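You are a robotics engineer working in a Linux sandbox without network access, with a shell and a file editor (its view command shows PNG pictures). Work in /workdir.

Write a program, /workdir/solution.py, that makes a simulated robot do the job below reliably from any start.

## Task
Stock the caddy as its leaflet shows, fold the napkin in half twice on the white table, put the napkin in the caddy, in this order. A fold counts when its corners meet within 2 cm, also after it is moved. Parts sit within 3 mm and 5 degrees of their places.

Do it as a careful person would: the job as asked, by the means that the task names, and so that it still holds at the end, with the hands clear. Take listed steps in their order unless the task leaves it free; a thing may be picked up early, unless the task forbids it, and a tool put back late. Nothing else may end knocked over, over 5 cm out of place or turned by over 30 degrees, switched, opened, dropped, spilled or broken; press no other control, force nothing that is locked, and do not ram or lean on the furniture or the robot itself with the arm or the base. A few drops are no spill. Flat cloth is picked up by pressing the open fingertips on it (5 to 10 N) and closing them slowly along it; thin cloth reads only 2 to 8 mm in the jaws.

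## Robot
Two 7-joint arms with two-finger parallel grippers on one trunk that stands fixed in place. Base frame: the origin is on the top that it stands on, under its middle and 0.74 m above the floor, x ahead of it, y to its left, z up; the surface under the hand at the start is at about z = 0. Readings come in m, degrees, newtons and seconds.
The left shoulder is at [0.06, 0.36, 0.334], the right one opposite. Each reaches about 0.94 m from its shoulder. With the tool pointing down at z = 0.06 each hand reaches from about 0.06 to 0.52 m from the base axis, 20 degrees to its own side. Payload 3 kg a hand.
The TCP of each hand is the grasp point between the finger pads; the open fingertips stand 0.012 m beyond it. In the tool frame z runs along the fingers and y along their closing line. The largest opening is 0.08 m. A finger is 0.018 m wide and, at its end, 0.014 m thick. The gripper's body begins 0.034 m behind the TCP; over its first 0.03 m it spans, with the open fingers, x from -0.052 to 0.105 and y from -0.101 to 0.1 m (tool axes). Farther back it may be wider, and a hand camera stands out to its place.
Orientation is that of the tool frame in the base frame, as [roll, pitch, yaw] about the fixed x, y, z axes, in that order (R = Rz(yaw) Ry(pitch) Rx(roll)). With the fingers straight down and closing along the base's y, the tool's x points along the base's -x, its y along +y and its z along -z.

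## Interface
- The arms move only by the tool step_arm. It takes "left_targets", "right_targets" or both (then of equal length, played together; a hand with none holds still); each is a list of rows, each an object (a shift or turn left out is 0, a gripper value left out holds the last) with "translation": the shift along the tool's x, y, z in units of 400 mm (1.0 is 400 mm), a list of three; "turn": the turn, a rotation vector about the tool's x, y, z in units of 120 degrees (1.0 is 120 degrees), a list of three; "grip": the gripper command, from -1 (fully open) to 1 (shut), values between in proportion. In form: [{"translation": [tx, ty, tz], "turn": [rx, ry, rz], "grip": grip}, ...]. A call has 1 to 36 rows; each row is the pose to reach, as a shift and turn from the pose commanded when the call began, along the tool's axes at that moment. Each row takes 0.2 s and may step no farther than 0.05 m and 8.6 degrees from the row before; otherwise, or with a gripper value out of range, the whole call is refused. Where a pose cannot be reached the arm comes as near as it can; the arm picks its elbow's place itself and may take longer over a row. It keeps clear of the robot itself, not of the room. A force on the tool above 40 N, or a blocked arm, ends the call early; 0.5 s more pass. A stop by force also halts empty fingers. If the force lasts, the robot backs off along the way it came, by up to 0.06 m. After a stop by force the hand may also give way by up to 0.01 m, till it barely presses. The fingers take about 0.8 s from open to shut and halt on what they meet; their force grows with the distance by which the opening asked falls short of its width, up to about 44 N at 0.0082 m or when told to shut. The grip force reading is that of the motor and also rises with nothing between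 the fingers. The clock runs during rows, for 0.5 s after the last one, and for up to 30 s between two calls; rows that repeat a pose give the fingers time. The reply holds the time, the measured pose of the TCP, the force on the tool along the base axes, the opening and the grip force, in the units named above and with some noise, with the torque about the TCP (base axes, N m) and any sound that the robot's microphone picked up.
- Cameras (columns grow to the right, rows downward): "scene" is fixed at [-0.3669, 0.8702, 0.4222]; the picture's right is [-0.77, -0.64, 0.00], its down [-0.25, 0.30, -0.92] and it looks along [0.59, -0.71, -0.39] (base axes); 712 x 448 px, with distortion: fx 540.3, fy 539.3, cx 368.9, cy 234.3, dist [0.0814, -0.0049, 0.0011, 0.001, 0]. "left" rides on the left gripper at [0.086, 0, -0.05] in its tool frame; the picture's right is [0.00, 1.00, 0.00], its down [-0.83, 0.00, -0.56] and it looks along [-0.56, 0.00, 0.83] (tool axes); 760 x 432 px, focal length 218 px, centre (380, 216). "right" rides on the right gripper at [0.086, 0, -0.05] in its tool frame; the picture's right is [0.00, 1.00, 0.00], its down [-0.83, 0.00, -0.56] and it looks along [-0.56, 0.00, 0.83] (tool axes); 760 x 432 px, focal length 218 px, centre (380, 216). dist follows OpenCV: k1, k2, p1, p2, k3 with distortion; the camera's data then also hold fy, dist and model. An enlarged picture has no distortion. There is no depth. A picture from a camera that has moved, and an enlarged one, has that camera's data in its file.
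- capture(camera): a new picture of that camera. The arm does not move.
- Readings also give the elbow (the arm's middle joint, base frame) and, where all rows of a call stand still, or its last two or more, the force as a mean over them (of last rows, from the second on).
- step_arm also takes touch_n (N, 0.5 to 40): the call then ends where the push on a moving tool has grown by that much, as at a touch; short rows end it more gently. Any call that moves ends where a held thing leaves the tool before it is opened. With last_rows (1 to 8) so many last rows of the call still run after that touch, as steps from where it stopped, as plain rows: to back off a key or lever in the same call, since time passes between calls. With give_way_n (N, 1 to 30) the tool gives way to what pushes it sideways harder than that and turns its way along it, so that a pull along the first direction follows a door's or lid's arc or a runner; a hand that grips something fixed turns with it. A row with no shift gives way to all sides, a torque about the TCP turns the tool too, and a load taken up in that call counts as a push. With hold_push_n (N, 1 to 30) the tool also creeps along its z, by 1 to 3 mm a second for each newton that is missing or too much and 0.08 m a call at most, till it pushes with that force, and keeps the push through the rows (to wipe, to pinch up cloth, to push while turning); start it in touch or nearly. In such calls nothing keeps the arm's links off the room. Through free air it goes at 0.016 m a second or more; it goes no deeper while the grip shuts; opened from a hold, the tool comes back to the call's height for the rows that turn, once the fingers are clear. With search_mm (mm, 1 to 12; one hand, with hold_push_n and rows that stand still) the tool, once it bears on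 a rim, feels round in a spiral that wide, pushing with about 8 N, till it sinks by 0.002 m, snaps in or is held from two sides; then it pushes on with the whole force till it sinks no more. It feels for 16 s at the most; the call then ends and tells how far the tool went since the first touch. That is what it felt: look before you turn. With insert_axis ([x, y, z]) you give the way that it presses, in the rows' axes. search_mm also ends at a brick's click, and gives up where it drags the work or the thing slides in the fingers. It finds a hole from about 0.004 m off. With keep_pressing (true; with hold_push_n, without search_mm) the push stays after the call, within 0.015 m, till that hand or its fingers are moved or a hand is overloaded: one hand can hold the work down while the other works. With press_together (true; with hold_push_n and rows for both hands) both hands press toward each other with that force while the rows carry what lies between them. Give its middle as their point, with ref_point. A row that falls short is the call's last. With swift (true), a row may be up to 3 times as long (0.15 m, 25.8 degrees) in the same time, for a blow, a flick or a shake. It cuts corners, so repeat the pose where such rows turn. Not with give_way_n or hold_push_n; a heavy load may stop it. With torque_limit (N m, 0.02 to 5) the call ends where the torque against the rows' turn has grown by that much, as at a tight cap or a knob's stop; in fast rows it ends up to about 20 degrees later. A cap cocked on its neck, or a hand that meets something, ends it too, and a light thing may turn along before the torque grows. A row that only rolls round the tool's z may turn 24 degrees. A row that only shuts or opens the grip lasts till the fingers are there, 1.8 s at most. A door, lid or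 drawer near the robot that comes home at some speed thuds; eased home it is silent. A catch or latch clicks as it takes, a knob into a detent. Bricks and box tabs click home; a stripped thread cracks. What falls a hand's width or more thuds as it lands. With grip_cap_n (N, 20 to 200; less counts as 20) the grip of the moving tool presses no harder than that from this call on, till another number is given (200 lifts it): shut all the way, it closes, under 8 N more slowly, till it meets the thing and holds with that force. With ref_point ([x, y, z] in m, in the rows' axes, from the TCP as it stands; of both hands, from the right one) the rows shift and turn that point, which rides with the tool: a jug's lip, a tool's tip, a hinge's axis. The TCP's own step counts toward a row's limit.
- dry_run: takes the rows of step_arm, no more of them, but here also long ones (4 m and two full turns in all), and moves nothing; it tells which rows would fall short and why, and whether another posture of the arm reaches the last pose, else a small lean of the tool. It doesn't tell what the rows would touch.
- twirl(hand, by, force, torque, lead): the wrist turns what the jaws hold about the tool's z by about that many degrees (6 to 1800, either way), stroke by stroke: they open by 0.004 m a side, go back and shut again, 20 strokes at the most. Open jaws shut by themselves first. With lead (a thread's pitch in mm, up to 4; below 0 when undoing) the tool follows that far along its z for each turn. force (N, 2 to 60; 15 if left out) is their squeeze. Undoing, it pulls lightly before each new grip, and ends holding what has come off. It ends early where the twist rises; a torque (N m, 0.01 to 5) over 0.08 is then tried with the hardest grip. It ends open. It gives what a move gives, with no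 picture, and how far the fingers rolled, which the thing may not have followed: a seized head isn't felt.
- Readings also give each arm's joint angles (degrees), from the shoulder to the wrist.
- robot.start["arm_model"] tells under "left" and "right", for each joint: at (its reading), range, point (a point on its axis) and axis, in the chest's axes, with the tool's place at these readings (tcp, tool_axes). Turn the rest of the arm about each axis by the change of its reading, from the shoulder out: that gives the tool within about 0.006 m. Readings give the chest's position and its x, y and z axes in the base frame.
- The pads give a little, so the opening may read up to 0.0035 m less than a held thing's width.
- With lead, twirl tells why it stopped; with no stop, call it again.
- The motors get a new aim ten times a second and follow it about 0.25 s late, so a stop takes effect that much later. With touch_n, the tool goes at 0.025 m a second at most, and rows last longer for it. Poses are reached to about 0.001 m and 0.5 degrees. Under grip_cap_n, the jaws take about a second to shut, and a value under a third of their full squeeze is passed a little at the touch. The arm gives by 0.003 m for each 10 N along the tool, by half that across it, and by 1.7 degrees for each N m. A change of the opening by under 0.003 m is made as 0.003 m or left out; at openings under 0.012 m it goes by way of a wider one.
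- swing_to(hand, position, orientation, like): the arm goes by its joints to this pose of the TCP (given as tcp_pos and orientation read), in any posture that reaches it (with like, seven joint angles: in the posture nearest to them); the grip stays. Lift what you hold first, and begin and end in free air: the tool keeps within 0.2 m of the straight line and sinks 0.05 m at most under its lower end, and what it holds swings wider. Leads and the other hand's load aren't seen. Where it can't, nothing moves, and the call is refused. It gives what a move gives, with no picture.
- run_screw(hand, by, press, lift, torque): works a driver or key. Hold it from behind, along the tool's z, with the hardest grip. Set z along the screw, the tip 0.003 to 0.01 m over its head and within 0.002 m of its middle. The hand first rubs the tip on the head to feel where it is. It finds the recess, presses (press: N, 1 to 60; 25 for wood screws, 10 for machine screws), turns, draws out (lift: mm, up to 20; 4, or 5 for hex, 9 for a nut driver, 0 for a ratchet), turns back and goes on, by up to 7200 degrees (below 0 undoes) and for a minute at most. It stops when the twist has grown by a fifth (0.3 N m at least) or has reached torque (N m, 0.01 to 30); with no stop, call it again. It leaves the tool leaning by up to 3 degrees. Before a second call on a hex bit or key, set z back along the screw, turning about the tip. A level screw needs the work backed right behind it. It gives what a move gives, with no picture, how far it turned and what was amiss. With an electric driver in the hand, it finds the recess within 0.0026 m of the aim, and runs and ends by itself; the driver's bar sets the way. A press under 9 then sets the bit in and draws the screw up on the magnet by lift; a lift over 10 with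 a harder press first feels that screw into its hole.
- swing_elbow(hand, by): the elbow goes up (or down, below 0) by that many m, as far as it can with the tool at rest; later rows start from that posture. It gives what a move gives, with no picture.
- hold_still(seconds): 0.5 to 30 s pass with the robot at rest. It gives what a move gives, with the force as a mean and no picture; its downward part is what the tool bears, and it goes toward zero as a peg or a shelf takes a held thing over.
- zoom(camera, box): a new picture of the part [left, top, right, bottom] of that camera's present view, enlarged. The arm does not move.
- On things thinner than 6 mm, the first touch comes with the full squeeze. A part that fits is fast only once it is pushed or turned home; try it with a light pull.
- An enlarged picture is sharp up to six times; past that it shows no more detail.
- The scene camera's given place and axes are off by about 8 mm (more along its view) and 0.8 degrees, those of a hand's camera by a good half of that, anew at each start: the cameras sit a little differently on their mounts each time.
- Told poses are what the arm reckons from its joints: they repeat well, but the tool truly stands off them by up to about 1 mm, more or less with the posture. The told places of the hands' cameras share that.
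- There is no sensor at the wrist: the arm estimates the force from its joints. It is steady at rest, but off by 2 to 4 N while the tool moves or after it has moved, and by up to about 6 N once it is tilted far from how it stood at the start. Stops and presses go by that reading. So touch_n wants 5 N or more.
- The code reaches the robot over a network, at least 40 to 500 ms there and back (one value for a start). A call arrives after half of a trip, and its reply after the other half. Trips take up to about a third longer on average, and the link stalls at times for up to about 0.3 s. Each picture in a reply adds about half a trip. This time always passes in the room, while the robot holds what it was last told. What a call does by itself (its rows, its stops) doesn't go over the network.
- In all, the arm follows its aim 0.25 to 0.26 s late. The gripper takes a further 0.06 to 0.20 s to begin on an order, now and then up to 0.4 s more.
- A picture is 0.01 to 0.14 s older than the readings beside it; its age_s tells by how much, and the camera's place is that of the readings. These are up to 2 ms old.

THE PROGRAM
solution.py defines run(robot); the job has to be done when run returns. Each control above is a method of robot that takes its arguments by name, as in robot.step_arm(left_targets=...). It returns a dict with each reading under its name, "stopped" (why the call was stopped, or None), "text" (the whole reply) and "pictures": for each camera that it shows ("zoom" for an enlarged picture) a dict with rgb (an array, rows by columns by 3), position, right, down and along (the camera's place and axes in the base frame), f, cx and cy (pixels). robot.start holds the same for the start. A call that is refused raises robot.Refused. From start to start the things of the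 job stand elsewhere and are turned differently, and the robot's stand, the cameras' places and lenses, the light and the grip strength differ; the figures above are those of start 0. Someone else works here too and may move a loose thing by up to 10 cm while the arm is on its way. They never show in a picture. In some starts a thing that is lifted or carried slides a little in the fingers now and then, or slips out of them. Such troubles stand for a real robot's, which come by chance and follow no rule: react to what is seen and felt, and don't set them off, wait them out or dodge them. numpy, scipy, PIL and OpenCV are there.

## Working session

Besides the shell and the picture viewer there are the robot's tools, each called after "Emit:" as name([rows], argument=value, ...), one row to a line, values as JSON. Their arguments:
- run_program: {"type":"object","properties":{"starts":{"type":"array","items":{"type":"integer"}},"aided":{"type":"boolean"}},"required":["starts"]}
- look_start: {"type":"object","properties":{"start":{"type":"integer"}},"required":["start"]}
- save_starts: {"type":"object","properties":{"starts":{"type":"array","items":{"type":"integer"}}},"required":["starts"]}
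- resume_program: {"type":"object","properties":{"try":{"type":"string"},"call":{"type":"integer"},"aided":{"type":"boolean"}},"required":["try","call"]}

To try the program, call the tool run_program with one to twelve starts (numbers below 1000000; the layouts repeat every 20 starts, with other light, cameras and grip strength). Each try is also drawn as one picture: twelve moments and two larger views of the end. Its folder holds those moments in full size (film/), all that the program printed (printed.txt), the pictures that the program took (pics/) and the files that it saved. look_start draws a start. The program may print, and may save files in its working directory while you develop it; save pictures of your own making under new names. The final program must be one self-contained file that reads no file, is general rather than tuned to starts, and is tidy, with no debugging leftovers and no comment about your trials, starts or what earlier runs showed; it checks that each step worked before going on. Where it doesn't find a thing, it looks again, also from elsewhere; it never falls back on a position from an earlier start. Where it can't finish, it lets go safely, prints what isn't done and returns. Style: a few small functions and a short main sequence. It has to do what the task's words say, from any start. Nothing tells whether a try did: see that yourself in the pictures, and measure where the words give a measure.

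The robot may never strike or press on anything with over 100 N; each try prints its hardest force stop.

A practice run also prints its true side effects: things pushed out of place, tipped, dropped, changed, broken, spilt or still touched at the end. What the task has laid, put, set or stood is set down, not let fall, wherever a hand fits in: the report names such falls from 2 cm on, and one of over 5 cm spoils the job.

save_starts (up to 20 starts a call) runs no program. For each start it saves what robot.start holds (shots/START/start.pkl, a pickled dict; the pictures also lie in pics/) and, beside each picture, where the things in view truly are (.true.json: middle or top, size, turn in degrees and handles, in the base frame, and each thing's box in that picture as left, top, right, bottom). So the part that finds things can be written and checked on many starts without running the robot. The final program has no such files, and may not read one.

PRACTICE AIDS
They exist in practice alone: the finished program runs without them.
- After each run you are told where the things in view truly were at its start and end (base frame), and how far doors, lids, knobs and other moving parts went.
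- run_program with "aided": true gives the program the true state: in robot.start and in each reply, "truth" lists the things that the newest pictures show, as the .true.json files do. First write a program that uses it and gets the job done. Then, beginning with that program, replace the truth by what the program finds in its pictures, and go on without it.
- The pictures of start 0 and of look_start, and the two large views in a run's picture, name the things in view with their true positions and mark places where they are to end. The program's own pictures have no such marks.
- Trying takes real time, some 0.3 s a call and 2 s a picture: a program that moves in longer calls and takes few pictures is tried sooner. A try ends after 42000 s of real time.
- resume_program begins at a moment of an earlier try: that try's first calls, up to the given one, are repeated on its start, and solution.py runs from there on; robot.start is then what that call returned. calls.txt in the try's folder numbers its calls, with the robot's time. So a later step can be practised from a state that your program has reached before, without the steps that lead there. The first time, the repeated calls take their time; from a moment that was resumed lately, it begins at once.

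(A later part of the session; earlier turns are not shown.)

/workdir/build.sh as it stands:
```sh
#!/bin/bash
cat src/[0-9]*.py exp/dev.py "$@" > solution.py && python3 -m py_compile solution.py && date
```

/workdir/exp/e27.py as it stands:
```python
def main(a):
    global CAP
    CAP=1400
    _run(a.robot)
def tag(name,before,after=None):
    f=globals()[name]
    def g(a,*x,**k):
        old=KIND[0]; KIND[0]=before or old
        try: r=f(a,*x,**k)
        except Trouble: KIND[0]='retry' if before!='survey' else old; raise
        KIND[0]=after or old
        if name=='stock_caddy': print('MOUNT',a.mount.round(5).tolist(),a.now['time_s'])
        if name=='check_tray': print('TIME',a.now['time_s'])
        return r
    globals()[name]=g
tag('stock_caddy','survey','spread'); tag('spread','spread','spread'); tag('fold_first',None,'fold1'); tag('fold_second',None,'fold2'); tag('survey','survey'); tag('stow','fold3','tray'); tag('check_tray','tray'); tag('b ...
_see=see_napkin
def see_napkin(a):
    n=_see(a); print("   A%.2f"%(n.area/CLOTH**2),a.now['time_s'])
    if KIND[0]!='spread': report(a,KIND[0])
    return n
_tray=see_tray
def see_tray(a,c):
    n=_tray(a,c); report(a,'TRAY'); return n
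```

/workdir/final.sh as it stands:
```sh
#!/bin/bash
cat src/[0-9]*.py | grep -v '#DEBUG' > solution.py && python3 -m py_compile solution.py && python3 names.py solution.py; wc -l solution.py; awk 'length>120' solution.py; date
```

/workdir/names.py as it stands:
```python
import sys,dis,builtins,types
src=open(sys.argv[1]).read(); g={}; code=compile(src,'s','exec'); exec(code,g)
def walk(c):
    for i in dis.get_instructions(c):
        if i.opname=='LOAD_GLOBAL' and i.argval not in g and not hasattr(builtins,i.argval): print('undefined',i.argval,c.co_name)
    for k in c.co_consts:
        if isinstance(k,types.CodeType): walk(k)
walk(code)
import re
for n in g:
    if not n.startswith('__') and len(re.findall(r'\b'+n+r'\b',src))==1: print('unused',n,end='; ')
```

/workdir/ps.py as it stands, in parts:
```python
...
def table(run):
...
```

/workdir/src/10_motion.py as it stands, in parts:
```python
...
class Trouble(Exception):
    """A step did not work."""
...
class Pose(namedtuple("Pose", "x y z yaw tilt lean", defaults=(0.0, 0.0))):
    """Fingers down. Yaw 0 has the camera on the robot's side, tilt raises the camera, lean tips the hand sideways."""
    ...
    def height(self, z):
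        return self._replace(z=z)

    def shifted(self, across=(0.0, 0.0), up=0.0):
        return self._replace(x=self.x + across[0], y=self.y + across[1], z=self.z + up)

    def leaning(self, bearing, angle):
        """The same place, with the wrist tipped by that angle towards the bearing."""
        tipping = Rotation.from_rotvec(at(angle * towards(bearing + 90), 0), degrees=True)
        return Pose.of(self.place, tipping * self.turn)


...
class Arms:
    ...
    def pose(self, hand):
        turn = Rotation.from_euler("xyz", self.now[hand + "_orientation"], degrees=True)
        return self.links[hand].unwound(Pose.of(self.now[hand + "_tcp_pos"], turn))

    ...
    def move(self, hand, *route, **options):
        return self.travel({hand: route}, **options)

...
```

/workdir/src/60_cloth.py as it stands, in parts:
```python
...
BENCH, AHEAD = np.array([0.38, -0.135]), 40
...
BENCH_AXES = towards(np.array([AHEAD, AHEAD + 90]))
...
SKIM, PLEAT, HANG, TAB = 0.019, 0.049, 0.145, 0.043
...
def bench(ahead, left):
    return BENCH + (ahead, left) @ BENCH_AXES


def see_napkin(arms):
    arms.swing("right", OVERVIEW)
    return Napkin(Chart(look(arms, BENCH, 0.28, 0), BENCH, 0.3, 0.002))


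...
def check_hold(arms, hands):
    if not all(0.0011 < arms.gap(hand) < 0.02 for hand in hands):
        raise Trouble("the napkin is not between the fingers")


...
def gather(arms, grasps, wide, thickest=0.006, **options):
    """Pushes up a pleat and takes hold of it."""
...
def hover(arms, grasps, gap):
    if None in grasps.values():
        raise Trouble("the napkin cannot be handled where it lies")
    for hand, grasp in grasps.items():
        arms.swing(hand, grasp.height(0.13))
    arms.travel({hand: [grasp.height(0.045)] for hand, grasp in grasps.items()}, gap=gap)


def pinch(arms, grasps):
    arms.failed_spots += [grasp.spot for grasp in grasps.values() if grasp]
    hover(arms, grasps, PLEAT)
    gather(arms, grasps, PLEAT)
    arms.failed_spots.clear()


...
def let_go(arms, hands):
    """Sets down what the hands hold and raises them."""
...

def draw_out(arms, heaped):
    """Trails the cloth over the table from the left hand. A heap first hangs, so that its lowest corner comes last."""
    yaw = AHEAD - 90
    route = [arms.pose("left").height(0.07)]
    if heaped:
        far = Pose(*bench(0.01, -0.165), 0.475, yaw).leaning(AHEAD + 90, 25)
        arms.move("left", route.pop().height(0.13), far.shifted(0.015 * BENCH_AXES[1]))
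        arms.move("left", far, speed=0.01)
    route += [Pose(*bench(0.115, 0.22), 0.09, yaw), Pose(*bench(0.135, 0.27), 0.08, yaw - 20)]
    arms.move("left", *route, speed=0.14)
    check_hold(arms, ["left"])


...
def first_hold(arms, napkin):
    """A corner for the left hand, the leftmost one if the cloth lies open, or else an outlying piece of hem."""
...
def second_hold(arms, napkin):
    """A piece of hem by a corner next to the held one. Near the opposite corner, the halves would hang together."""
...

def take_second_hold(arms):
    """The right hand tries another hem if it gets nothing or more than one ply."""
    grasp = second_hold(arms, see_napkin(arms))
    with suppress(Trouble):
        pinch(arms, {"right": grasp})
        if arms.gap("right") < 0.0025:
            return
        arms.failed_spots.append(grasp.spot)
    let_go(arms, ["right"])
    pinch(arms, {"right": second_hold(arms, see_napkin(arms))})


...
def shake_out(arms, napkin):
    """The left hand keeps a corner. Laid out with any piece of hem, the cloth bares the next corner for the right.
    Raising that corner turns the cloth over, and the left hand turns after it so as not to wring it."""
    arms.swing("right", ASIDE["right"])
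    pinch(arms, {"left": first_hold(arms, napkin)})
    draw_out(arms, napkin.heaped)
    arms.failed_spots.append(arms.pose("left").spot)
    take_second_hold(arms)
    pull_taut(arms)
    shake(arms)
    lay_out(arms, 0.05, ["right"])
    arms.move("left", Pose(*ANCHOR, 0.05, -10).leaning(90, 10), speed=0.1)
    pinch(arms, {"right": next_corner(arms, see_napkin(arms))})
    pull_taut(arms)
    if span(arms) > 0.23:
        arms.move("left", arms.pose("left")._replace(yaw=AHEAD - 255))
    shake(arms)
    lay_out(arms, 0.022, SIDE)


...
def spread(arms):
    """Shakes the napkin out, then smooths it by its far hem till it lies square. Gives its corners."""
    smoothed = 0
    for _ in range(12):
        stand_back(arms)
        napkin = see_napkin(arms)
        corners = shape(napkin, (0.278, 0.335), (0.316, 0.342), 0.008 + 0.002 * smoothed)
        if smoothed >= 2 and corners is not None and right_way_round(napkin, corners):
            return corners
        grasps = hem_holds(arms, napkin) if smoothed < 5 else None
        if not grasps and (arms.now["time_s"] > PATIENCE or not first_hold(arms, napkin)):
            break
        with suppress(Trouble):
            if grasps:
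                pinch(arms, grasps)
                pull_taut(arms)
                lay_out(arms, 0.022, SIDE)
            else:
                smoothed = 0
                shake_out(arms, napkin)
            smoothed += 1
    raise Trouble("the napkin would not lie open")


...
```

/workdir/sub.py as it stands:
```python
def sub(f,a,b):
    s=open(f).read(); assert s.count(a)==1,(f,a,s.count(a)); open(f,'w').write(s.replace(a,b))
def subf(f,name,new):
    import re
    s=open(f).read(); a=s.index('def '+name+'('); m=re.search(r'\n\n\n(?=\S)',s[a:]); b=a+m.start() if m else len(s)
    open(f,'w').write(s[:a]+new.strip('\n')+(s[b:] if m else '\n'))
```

```bash
cd /workdir; ls runs | tail -30
```

```text
ly
108_start77
109_start78
109_start79
109_start80
109_start81
109_start82
109_start83
109_start84
109_start85
109_start86
109_start87
109_start88
109_start89
110_start89
111_start89
112_start100
112_start101
112_start90
112_start91
112_start92
112_start93
112_start94
112_start95
112_start96
112_start97
112_start98
112_start99
113_start92
114_start90
115_start90
```

```bash
cd /workdir && python3 - <<'E'
import pickle,numpy as np
R=pickle.load(open('view/R.pkl','rb'))
print(len(R))
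print('first',[(round(r['gap'],1),r['stage'],round(r['end'],2)) for r in R if r['j']==0])
print('heap',sorted((round(r['gap'],1),r['stage'],round(r['end'],2),round(r['d'])) for r in R if r['j'] and r['A']<.53))
E
cat exp/dev.py; cat exp/cl.py | head -60
```

```text
152
first [(2.0, 4, 0.69), (2.2, 4, 0.81), (2.4, 4, 0.74), (2.2, 4, 0.77), (2.2, 4, 0.8), (2.1, 3, 0.32), (2.0, 4, 0.69), (2.0, 4, 0.67), (1.9, 4, 0.75), (2.0, 3, 0.34), (2.0, 3, 0.32), (1.7, 4, 0.72), (2.2, 3, 0.67), (2.3, 4, 0.73), (2.5, 1, 0.19), (2.0, 4, 0.73), (2.2, 3, 0.36), (2.3, 4, 0.75), (1.8, 2, 0.24), (2.0, 4, 0.8), (2.0, 4, 0.81), (2.1, 4, 0.56), (2.2, 4, 0.44), (2.3, 4, 0.82), (2.0, 4, 0.78), (2.0, 3, 0.36), (2.5, 3, 0.68), (2.0, 4, 0.68), (2.1, 4, 0.38), (2.2, 4, 0.73), (2.1, 4, 0.59), (2.4, 4, 0.3), (2.0, 4, 0.71)]
heap [(0, 0, 0.36, 39), (1.2, 2, 0.28, 40), (1.5, 1, 0.26, 88), (1.6, 4, 0.29, 40), (1.6, 4, 0.56, 40), (1.6, 4, 0.69, 43), (1.6, 4, 0.79, 39), (1.7, 3, 0.31, 8), (1.8, 3, 0.31, 91), (1.8, 3, 0.43, 62), (1.8, 3, 0.6, 50), (1.8, 4, 0.36, 29), (1.8, 4, 0.53, 38), (1.9, 1, 0.21, 165), (1.9, 1, 0.25, 148), (1.9, 3, 0.59, 142), (1.9, 3, 0.67, 64), (1.9, 4, 0.52, 44), (1.9, 4, 0.54, 39), (1.9, 4, 0.59, 28), (1.9, 4, 0.62, 45), (1.9, 4, 0.75, 37), (1.9, 4, 0.81, 41), (2.0, 1, 0.21, 43), (2.0, 3, 0.32, 36), (2.0, 3, 0.6, 63), (2.0, 4, 0.36, 32), (2.0, 4, 0.37, 36), (2.0, 4, 0.43, 69), (2.0, 4, 0.44, 50), (2.0, 4, 0.48, 54), (2.0, 4, 0.56, 47), (2.0, 4, 0.75, 41), (2.0, 4, 0.76, 34), (2.0, 4, 0.79, 39), (2.0, 4, 0.85, 16), (2.0, 4, 0.9, 37), (2.1, 1, 0.26, 65), (2.1, 3, 0.36, 33), (2.1, 4, 0.56, 38), (2.1, 4, 0.7, 40), (2.1, 4, 0.74, 30), (2.2, 3, 0.62, 39), (2.2, 4, 0.75, 47), (2.2, 4, 0.76, 33), (2.2, 4, 0.78, 40), (2.2, 4, 0.89, 36), (2.2, 4, 0.9, 32), (2.3, 4, 0.32, 7), (2.3, 4, 0.33, 28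), (2.3, 4, 0.54, 44), (2.3, 4, 0.59, 36), (2.3, 4, 0.61, 57), (2.3, 4, 0.75, 36), (2.4, 3, 0.57, 42), (2.4, 4, 0.61, 42), (2.5, 3, 0.33, 71), (2.5, 3, 0.44, 58), (2.6, 3, 0.56, 49), (2.7, 1, 0.16, 53), (2.7, 1, 0.19, 97), (2.7, 1, 0.2, 11), (2.7, 1, 0.2, 49), (2.7, 2, 0.25, 62), (2.7, 4, 0.4, 83), (2.7, 4, 0.47, 39), (2.7, 4, 0.55, 49), (2.8, 4, 0.48, 49), (2.8, 4, 0.71, 40), (2.9, 1, 0.16, 101), (2.9, 1, 0.19, 23), (2.9, 3, 0.34, 24), (2.9, 3, 0.58, 16), (3.0, 1, 0.19, 31), (3.0, 1, 0.19, 42), (3.0, 1, 0.24, 79), (3.0, 3, 0.34, 40), (3.0, 3, 0.35, 57), (3.2, 1, 0.12, 36), (3.3, 1, 0.17, 27), (3.4, 1, 0.2, 54), (3.4, 1, 0.27, 94), (3.6, 4, 0.37, 63), (3.7, 1, 0.19, 102), (4.0, 1, 0.16, 12), (4.3, 1, 0.15, 59)]

import time, pickle
from itertools import combinations
np.set_printoptions(precision=4, suppress=True, linewidth=200)
LOG=[]
_call=Arms.call
STD=('time_s','left_','right_','chest','left j','right j')
def _dbg(self,name,**kw):
    if self.now['time_s']>CAP: raise RuntimeError('cap')
    r=_call(self,name,**kw)
    LOG.append((name,kw,{k:v for k,v in self.now.items() if k not in('pictures','arm_model')}))
    if name in('step_arm','hold_still','swing_to','swing_elbow') and VERB:
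        hs=[h for h in SIDE if h+'_targets' in kw or kw.get('hand')==h] or SIDE
        extra=' | '.join(l for l in r['text'].split('\n') if not l.startswith(STD))
        opt={k:v for k,v in kw.items() if 'targets' not in k and k not in('position','orientation','like','hand','insert_axis')}
        print(f"#{len(LOG)} t={r['time_s']}",*[f"{h[0]} {self.pose(h).place} {np.round(self.pose(h)[3:]).astype(int)} F{r[h+'_ft_force']} g{self.gap(h)}/{r[h+'_grasp_force']}" for h in hs],opt or '',extra[:170])
    return r
Arms.call=_dbg
VERB=False
Trouble.__init__=lambda s,m:(print('TROUBLE',m),Exception.__init__(s,m))[1]
CAP=200
def dump():
    pickle.dump(LOG,open('log.pkl','wb'))
def truth(arms,name):
    return [t for t in arms.now.get('truth',[]) if t['name']==name]
_run=globals().get("run")
def run(robot):
    t=time.time()
    try: main(Arms(robot))
    except Exception as e:
        import traceback; print('EXC',repr(e),[(f.name,f.lineno) for f in traceback.extract_tb(e.__traceback__)])
    finally:
        dump(); print('real',time.time()-t, time.strftime('%H:%M:%S')); print('.\n'*3+' '*2500)
KEYS= [(0.5487, -0.1106, 0.3148), (0.5551, -0.0698, 0.2702), (0.5526, -0.0891, 0.3403), (0.5119, -0.0772, 0.2455), (0.6273, -0.0347, 0.3399), (0.5533, -0.0859, 0.2898), (0.4854, -0.0008, 0.3099), (0.5508, -0.1007, 0.2924), (0.5492, -0.1087, 0.2578), (0.5919, -0.1164, 0.2392), (0.5491, -0.1075, 0.2732), (0.5564, -0.0925, 0.2858), (0.4851, -0.0014, 0.3195), (0.5563, -0.06, 0.2754), (0.567, -0.0413, 0.3465), (0.4853, -0.0061, 0.2427), (0.523, -0.022, 0.3162), (0.5816, -0.1031, 0.344), (0.5497, -0.1054, 0.3307), (0.55, -0.1029, 0.328)]
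def which(a):
    d=np.linalg.norm(np.array(KEYS)-a.pose('left').place,axis=1)
    return int(d.argmin()) if d.min()<0.002 else None
META=[]
def note(a,kind,part=None):
    META.append((len(LOG),kind,part,a.now.get('truth'))); pickle.dump(META,open('meta.pkl','wb'))

def P(*v): return np.array(v,float)
def nap(a):
    t=truth(a,'napkin')
    if t:
        c=np.array(t[0]['own_corners'])
        print('   napkin',t[0]['own_corners'],t[0]['lies_open'],t[0]['top_z'])
        return c

def P(*v): return np.array(v,float)
def vu(p): return np.round(1000*(np.array(p)[...,:2]-BENCH)@BENCH_AXES.T).astype(int).tolist()
def nap(a,tag=''):
    t=truth(a,'napkin')
    if t:
        c=np.array(t[0]['own_corners'])
        print('   T',tag,vu(c),'z',np.round(c[:,2]*1000).astype(int),'open',t[0]['lies_open'],'top',t[0]['top_z'])
        return c
def gaps(c,tag=''):
    if c is not None: print('   GAPS',tag,{f'{i}{j}':int(1000*length(c[i]-c[j])) for i,j in combinations(range(4),2) if length(c[i]-c[j])<0.12})
_look=look
KIND=['survey']
def look(a,*x):
    v=_look(a,*x); note(a,KIND[0])
    if KIND[0]!='survey': nap(a,KIND[0])
    return v
def shot(a,tag,cam='right',box=None):
    a.call('zoom',camera=cam,box=box) if box else a.call('capture',camera=cam)
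    note(a,tag); return nap(a,tag)
def corners(a):
    t=truth(a,'napkin'); return np.array(t[0]['own_corners']) if t else None
def draglay(a,h,d,drop,run,z1=0.02):
    p=a.pose(h)
    return [p.height(drop+0.03).shifted(-0.02*d),p.height(drop+0.03).shifted((run-drop-0.05)*d),p.height(drop-0.02).shifted((run-drop+0.02)*d),p.height(0.035).shifted((run-0.025)*d),p.height(z1).shifted(run*d)]
def begin(a):
    s=which(a); a.mount=np.array(MOUNTS[s]); a.swing('left',ASIDE['left']); return s

def cz(a,tag):
    t=truth(a,'napkin')
    if t: c=np.array(t[0]['own_corners']); print('  ',tag,str(vu(c)).replace(', ',','),np.round(1000*c[:,2]).astype(int),t[0]['top_z'])
def report(a,tag):
    cz(a,tag); gaps(corners(a),tag)
```

```bash
cd /workdir && python3 - <<'E'
import pickle,numpy as np
R=pickle.load(open('view/R.pkl','rb'))
def show(name,X):
    print(f'{name:28s} n={len(X):3d} stages',[sum(r['stage']==k for r in X) for k in range(5)],'good',sum(r['end']>0.65 for r in X),'multi',sum(r['gap']>2.45 for r in X),'hem',sum(r['d']>55 for r in X))
for lo,hi in((0,.2),(.2,.27),(.27,.34),(.34,.42),(.42,.53),(.53,.62),(.62,1)):
    show(f'{lo}-{hi}',[r for r in R if r['j'] and lo<r['A']<=hi])
for k in range(1,5):
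    show(f'after stage {k}',[b for a,b in zip(R,R[1:]) if a['s']==b['s'] and a['stage']==k and b['j']>a['j']])
for k in range(1,5):
    show(f'after multi stage {k}',[b for a,b in zip(R,R[1:]) if a['s']==b['s'] and a['stage']==k and b['j']>a['j'] and a['gap']>2.45])
E
```

```text
0-0.2                        n= 22 stages [0, 10, 1, 4, 7] good 2 multi 13 hem 7
0.2-0.27                     n= 16 stages [0, 6, 1, 1, 8] good 2 multi 6 hem 4
0.27-0.34                    n= 19 stages [0, 4, 0, 4, 11] good 3 multi 6 hem 7
0.34-0.42                    n= 13 stages [1, 1, 0, 4, 7] good 5 multi 2 hem 3
0.42-0.53                    n= 16 stages [0, 0, 0, 5, 11] good 7 multi 3 hem 2
0.53-0.62                    n= 18 stages [0, 8, 0, 2, 8] good 5 multi 1 hem 7
0.62-1                       n= 15 stages [0, 3, 1, 3, 8] good 4 multi 0 hem 7
after stage 1                n= 30 stages [0, 10, 1, 6, 13] good 4 multi 16 hem 8
after stage 2                n=  3 stages [0, 2, 0, 0, 1] good 0 multi 2 hem 1
after stage 3                n= 26 stages [1, 6, 0, 8, 11] good 4 multi 3 hem 11
after stage 4                n= 59 stages [0, 14, 2, 8, 35] good 20 multi 10 hem 17
after multi stage 1          n= 14 stages [0, 6, 0, 4, 4] good 2 multi 8 hem 5
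after multi stage 2          n=  1 stages [0, 1, 0, 0, 0] good 0 multi 1 hem 1
after multi stage 3          n=  8 stages [0, 2, 0, 3, 3] good 2 multi 0 hem 4
after multi stage 4          n=  6 stages [0, 2, 0, 2, 2] good 1 multi 2 hem 0
```

```bash
cd /workdir && python3 - <<'E'
from sub import *
f='src/60_cloth.py'
subf(f,'pinch','''def pinch(arms, grasps, one_ply=False):
    arms.failed_spots += [grasp.spot for grasp in grasps.values() if grasp]
    hover(arms, grasps, PLEAT)
    gather(arms, grasps, PLEAT)
    if one_ply and max(map(arms.gap, grasps)) > 0.00245:
        raise Trouble("the fingers have caught more than one ply")
    arms.failed_spots.clear()
''')
subf(f,'take_second_hold','''def take_second_hold(arms):
    """The right hand tries another hem if it gets nothing or more than one ply."""
    with suppress(Trouble):
        return pinch(arms, {"right": second_hold(arms, see_napkin(arms))}, one_ply=True)
    let_go(arms, ["right"])
    pinch(arms, {"right": second_hold(arms, see_napkin(arms))})
''')
subf(f,'draw_out','''def draw_out(arms, napkin):
    """The left hand trails the cloth over the table. Unless it lies open behind the hand, it is first let hang."""
    yaw, held = AHEAD - 90, arms.pose("left")
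    route = [held.height(0.07)]
    if napkin.heaped or (held.spot - napkin.middle) @ BENCH_AXES[1] < 0:
        far = Pose(*bench(0.01, -0.165), 0.475, yaw).leaning(AHEAD + 90, 25)
        arms.move("left", route.pop().height(0.13), far.shifted(0.015 * BENCH_AXES[1]))
        arms.move("left", far, speed=0.01)
    route += [Pose(*bench(0.115, 0.22), 0.09, yaw), Pose(*bench(0.135, 0.27), 0.08, yaw - 20)]
    arms.move("left", *route, speed=0.14)
    check_hold(arms, ["left"])
''')
sub(f,'''    pinch(arms, {"left": first_hold(arms, napkin)})
    draw_out(arms, napkin.heaped)''','''    pinch(arms, {"left": first_hold(arms, napkin)}, one_ply=len(arms.failed_spots) < 3)
    draw_out(arms, napkin)''')
sub(f,'for _ in range(12):','for _ in range(20):')
sub(f,'if smoothed < 5 else','if smoothed < 6 else')
E
./final.sh; cat src/40_stock.py; cat sub.py
```

```text
1385 solution.py
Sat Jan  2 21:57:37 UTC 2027


# ---------------------------------------------------------------- stocking

OVER_PARTS, MEETING = 0.16, Pose(0.4, -0.13, 0.22, 0, -45, 90)
SPARE_SPOTS = np.array([(0.26, -0.3), (0.26, -0.25), (0.32, -0.3), (0.32, -0.24), (0.38, -0.27)])


class Misfit(Trouble):
    """A part does not go into its place."""


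def hand_points(gap):
    """Points that fill the fingers, the gripper's body, its camera and the wrist, in the tool's axes."""
    boxes = [((-0.009, 0.009), (gap / 2, gap / 2 + 0.014), (-0.01, 0.012)),
             ((-0.01, 0.01), (gap / 2, gap / 2 + 0.03), (-0.034, -0.015)),
             ((-0.03, 0.03), (0, 0.101), (-0.1, -0.034)),
             ((-0.055, -0.03), (0, 0.016), (-0.08, -0.045)),
             ((0.075, 0.11), (0, 0.016), (-0.08, -0.045)),
             ((0.03, 0.11), (0, 0.016), (-0.1, -0.07)),
             ((-0.05, 0.05), (0, 0.05), (-0.28, -0.27))]
    half = np.array([point for box in boxes
                     for point in product(*(np.linspace(*span, int(np.ptp(span) / 0.012) + 2) for span in box))])
    return np.vstack([half, half * (1, -1, 1)])


def clearance(pose, hand, caddy, standing):
    """The hand's room from the caddy and the parts. On the outer side it has to keep close over the caddy."""
    points = pose.place + pose.turn.apply(hand)
    spots, heights = points[:, :2], points[:, 2]
    frame = np.max([caddy.beyond(spots), -caddy.beyond(spots, TRAY_SIZE, TRAY_MIDDLE), heights - CADDY_TOP], 0)
    room = [frame.min(), spots[:, 1].min() - caddy.corners[:, 1].min() + 0.045]
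    for part, foot in standing.items():
        away, over = length(spots - foot[:2]), heights - foot[2]
        if length(pose.spot - foot[:2]) > 0.01:
            room += [np.maximum(away - part.radius, over - 0.65 * part.height).min(),
                     np.maximum(away - max(part.mark.radii) - 0.002, over - part.height).min()]
    return min(room)


def socket_depth(part):
    return (CADDY_TOP if part.seat == TRAY_FLOOR else TRAY_FLOOR + PARTS[part.hole].height) - part.seat


def way_to(pick, put):
    """From above the place, and turning only once it is off the row, to where the hand looks at the part."""
    way = pick.spot - put.spot
    lookout = pick.shifted(-0.15 * bool(pick.tilt) * way).height(max(pick.z + 0.06, 0.13))
    return [put.height(OVER_PARTS), put.shifted(way / 2).height(OVER_PARTS), lookout]


def carrying_route(part, pick, put, caddy, standing):
    """From the grasp to above the place, low, but with room under a tall part to slide down in the fingers."""
    sag = 0.018 * (part.height > 0.04)
    foot = np.c_[part.radius * towards(np.arange(0, 360, 30)), np.full(12, -part.grip_height - sag)]
    load = np.vstack([hand_points(part.grip_width), pick.turn.inv().apply(foot)])
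    route = [pick.shifted(up=sag + 0.01 + 0.05 * (caddy.beyond(pick.spot) > 0))]
    for pose in between([[pick, put]], 0.08)[0]:
        level = next((z for z in np.arange(route[-1].z, 0.24, 0.01)
                      if clearance(pose.height(z - 0.008), load, caddy, standing) > 0.002), None)
        if level is None:
            return None
        route[-1:] = [route[-1].height(level), pose.height(level)]
    return route


def plan_transfer(links, part, source, caddy, standing, tried):
    """The roomiest and most upright way of holding the hand in which the arm can make the whole transfer."""
    hand = hand_points(part.grip_width + 0.014)
    options = []
    for tilt in (0, 5, 15, 25, 32, -15):
        ends = [{yaw: links.unwound(Pose(*foot, yaw, tilt).shifted(up=part.grip_height)) for yaw in range(0, 360, 5)}
                for foot in (source, caddy.seat(part))]
        rooms = [{yaw: clearance(pose, hand, caddy, standing) for yaw, pose in end.items()} for end in ends]
        for yaw, spin in product(ends[0], range(-150, 181, 30)):
            pick, put = ends[0][yaw], ends[1][(yaw + spin) % 360]
            room = min(rooms[0][yaw], rooms[1][(yaw + spin) % 360], 0.01)
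            strain = sum(abs(pose.yaw - heading(pose.spot - links.shoulder)) for pose in (pick, put))
            repeats = sum(abs(pick.yaw - other.yaw) < 40 and length(pick.spot - other.spot) < 0.005 for other in tried)
            if room > 0:
                options.append((abs(tilt) + abs(spin) + strain / 20 - 3000 * room + 50 * repeats, pick, put))
    hopeless = set()
    for _, pick, put in sorted(options):
        if pick not in hopeless:
            route = carrying_route(part, pick, put, caddy, standing)
            if route and links.follows(links.easy_posture(put.height(OVER_PARTS)),
                                       between([[*way_to(pick, put), pick, *route, put]])[0], 2.5):
                return pick, route, put
            hopeless.add(pick)
    raise Trouble(f"there is no safe way to move the {part.name}")


def sighted(arms, mark, foot):
    """How far off its expected place a thing under the hand stands. The farther, the more it must outdo all nearby."""
    view = look(arms, foot[:2], 0.045, foot[2] + mark.height)
    (found, score), (_, rival) = (pinpoint(view, mark, foot, reach) for reach in (0.005, 0.025))
    print('     sighted',np.round(1000*(found-foot)[:2],1),'%.2f/%.2f'%(score,rival)) #DEBUG
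    if score < max(0.17, rival * np.interp(length(found - foot), (0.002, 0.004), (0.55, 0.9))):
        raise Trouble("something is not where it should stand")
    return (found - foot)[:2]


def holds(arms, part):
    return abs(arms.gap("right") - part.grip_width + 0.001) < 0.004


def aim(arms, part, caddy, loose, put):
    """Turns the hand over the middle of the caddy, and then gives the put, corrected by a close look at the place."""
    middle = caddy.spot((0.05, 0.02))
    arms.move("right", arms.pose("right").height(0.19), arms.pose("right")._replace(x=middle[0], y=middle[1], z=0.19))
    arms.swing("right", put._replace(x=middle[0], y=middle[1], z=0.19))
    arms.move("right", put.height(0.19), put.shifted(up=0.075 if part.seat == TRAY_FLOOR else 0.1))
    return put.shifted(sighted(arms, *caddy.uppermost(part.hole, loose)))


def take(arms, part, foot, pick, put):
    arms.move("right", *way_to(pick, put), gap=part.grip_width + 0.014)
    pick = pick.shifted(sighted(arms, part.mark, foot))
    arms.settle("right", pick.height(foot[2] + part.height + 0.022))
    if arms.move("right", pick, speed=0.025, touch_n=8)["stopped"] and arms.pose("right").z > pick.z + 0.003:
        raise Trouble(f"the fingers met something beside the {part.name}")
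    arms.settle("right", pick)
    arms.grip(["right"], [0])
    if not holds(arms, part):
        raise Trouble(f"the {part.name} is not between the fingers")


def lower_into_place(arms, part, put):
    """Lowers the part by touch. Where it meets a rim, it is lifted off and tried close by."""
    depth = socket_depth(part)
    ways = np.array([180, 60, 300, 120, 240, 0])
    for offset in [(0, 0), *(0.0013 * towards(ways)), *(0.0025 * towards(ways + 30))]:
        over = put.shifted(offset, depth + 0.01)
        arms.settle("right", arms.pose("right").height(over.z), over, speed=0.1)
        arms.move("right", put.shifted(offset, -0.005), speed=0.015, touch_n=6)
        print('     lowered',np.round(1000*np.array(offset),1),round(1000*(arms.pose('right').z-put.z),1)) #DEBUG
        if not holds(arms, part):
            raise Trouble(f"the {part.name} slipped out")
        if arms.pose("right").z < put.z + 0.55 * depth:
            return
    raise Misfit(f"the {part.name} does not go into its place")


def carry(arms, part, route):
    """A part that slides down in the fingers lets them close a little further."""
    gap = arms.gap("right")
    arms.move("right", *route, speed=0.1)
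    if arms.gap("right") < gap - 0.00035:
        raise Trouble(f"the {part.name} slid in the fingers")


def release(arms, hand, part):
    arms.grip([hand], [part.grip_width + 0.012])
    arms.move(hand, arms.pose(hand).shifted(up=0.07))


def set_down(arms, hand, part, pose):
    arms.move(hand, pose.height(arms.pose(hand).z), pose.shifted(up=0.04))
    arms.move(hand, pose.shifted(up=-0.005), speed=0.025, touch_n=8)
    release(arms, hand, part)


def turn_over(arms, cap):
    """The left hand takes the cap from the opposite side and stands it on the table, away from the napkin."""
    grasp = arms.pose("right")
    arms.move("right", grasp.height(0.22))
    napkin = see_napkin(arms)
    spot = max(SPARE_SPOTS, key=lambda spot: length(napkin.spots - spot).min())
    giving = Pose.of(MEETING.place, MEETING.turn * Rotation.from_euler("y", grasp.tilt, degrees=True))
    taking = MEETING._replace(tilt=45, lean=-90).shifted((0, 2 * cap.grip_height - cap.height))
    arms.settle("right", giving)
    arms.move("left", taking.shifted((0, 0.1)), taking.shifted((0, 0.035)), gap=cap.grip_width + 0.014)
    arms.settle("left", taking, speed=0.04)
    arms.grip(["left"], [0])
    arms.grip(["right"], [cap.grip_width + 0.014])
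    arms.move("right", giving.shifted((0, -0.08)), ASIDE["right"])
    arms.move("left", Pose(*MEETING[:3], -45), speed=0.1)
    set_down(arms, "left", cap, Pose(*spot, cap.grip_height, -45))
    arms.move("left", arms.pose("left").height(0.15), ASIDE["left"], gap=WIDEST)


def press_home(arms, cap, put):
    reply = arms.grip(["right"], [0] * 8, hold_push_n=28, insert_axis=put.turn.inv().apply(-UP).tolist())
    if "snap" not in reply["text"] and arms.pose("right").z > put.z + 0.0005:
        raise Trouble(f"the {cap.name} did not click")


def transfer(arms, part, caddy, loose, tried):
    """Moves a part to its place, or else sets it down. A cap that was dropped and then misfits is upside down."""
    standing = {other: loose.get(other, caddy.seat(other)) for other in PARTS}
    foot = standing.pop(part)
    pick, route, put = plan_transfer(arms.links["right"], part, foot, caddy, standing, tried)
    tried.append(pick)
    put = aim(arms, part, caddy, loose, put)
    take(arms, part, foot, pick, put)
    try:
        carry(arms, part, route)
        lower_into_place(arms, part, put)
    except Trouble as trouble:
        if isinstance(trouble, Misfit) and part in CAPS and len(tried) > 1:
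            with suppress(Trouble):
                turn_over(arms, part)
        if arms.grip(["right"], [0])["right_finger_gap"] > 0.008:
            arms.move("right", arms.pose("right").height(max(arms.pose("right").z, route[-1].z + 0.02)))
            set_down(arms, "right", part, pick)
        raise
    if part in CAPS:
        press_home(arms, part, put)
    release(arms, "right", part)
    sighted(arms, part.mark, at(put.spot, part.seat))


def take_nearest_twin(part, caddy, loose):
    """Of two parts that look alike, the one nearer to the place goes there."""
    if part in loose:
        twin = min((other for other in loose if other.mark == part.mark),
                   key=lambda other: length(loose[other] - caddy.seat(part)))
        loose[part], loose[twin] = loose[twin], loose[part]


def stock_caddy(arms):
    caddy, loose = survey(arms, PARTS)
    for count, part in enumerate(PARTS):
        tried = []
        for tries_left in range(5, -1, -1):
            print(part.name,arms.now['time_s']) #DEBUG
            take_nearest_twin(part, caddy, loose)
            try:
                transfer(arms, part, caddy, loose, tried)
                break
            except Trouble:
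                arms.grip(["right"], [part.grip_width + 0.012])
                arms.move("right", arms.pose("right").height(0.2))
                if not tries_left:
                    raise
                caddy, loose = survey(arms, PARTS[count:], caddy, wide=tries_left % 2 == 0)
        loose.pop(part, None)
    return caddy
def sub(f,a,b):
    s=open(f).read(); assert s.count(a)==1,(f,a,s.count(a)); open(f,'w').write(s.replace(a,b))
def subf(f,name,new):
    import re
    s=open(f).read(); a=s.index('def '+name+'('); m=re.search(r'\n\n\n(?=\S)',s[a:]); b=a+m.start() if m else len(s)
    open(f,'w').write(s[:a]+new.strip('\n')+(s[b:] if m else '\n'))
```

```bash
cd /workdir && cp -r src src_bak_r116 && ./build.sh exp/mounts.py exp/cl.py exp/e27.py && python3 names.py solution.py
```

```text
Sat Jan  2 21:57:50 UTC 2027
unused draglay; unused begin; 
```

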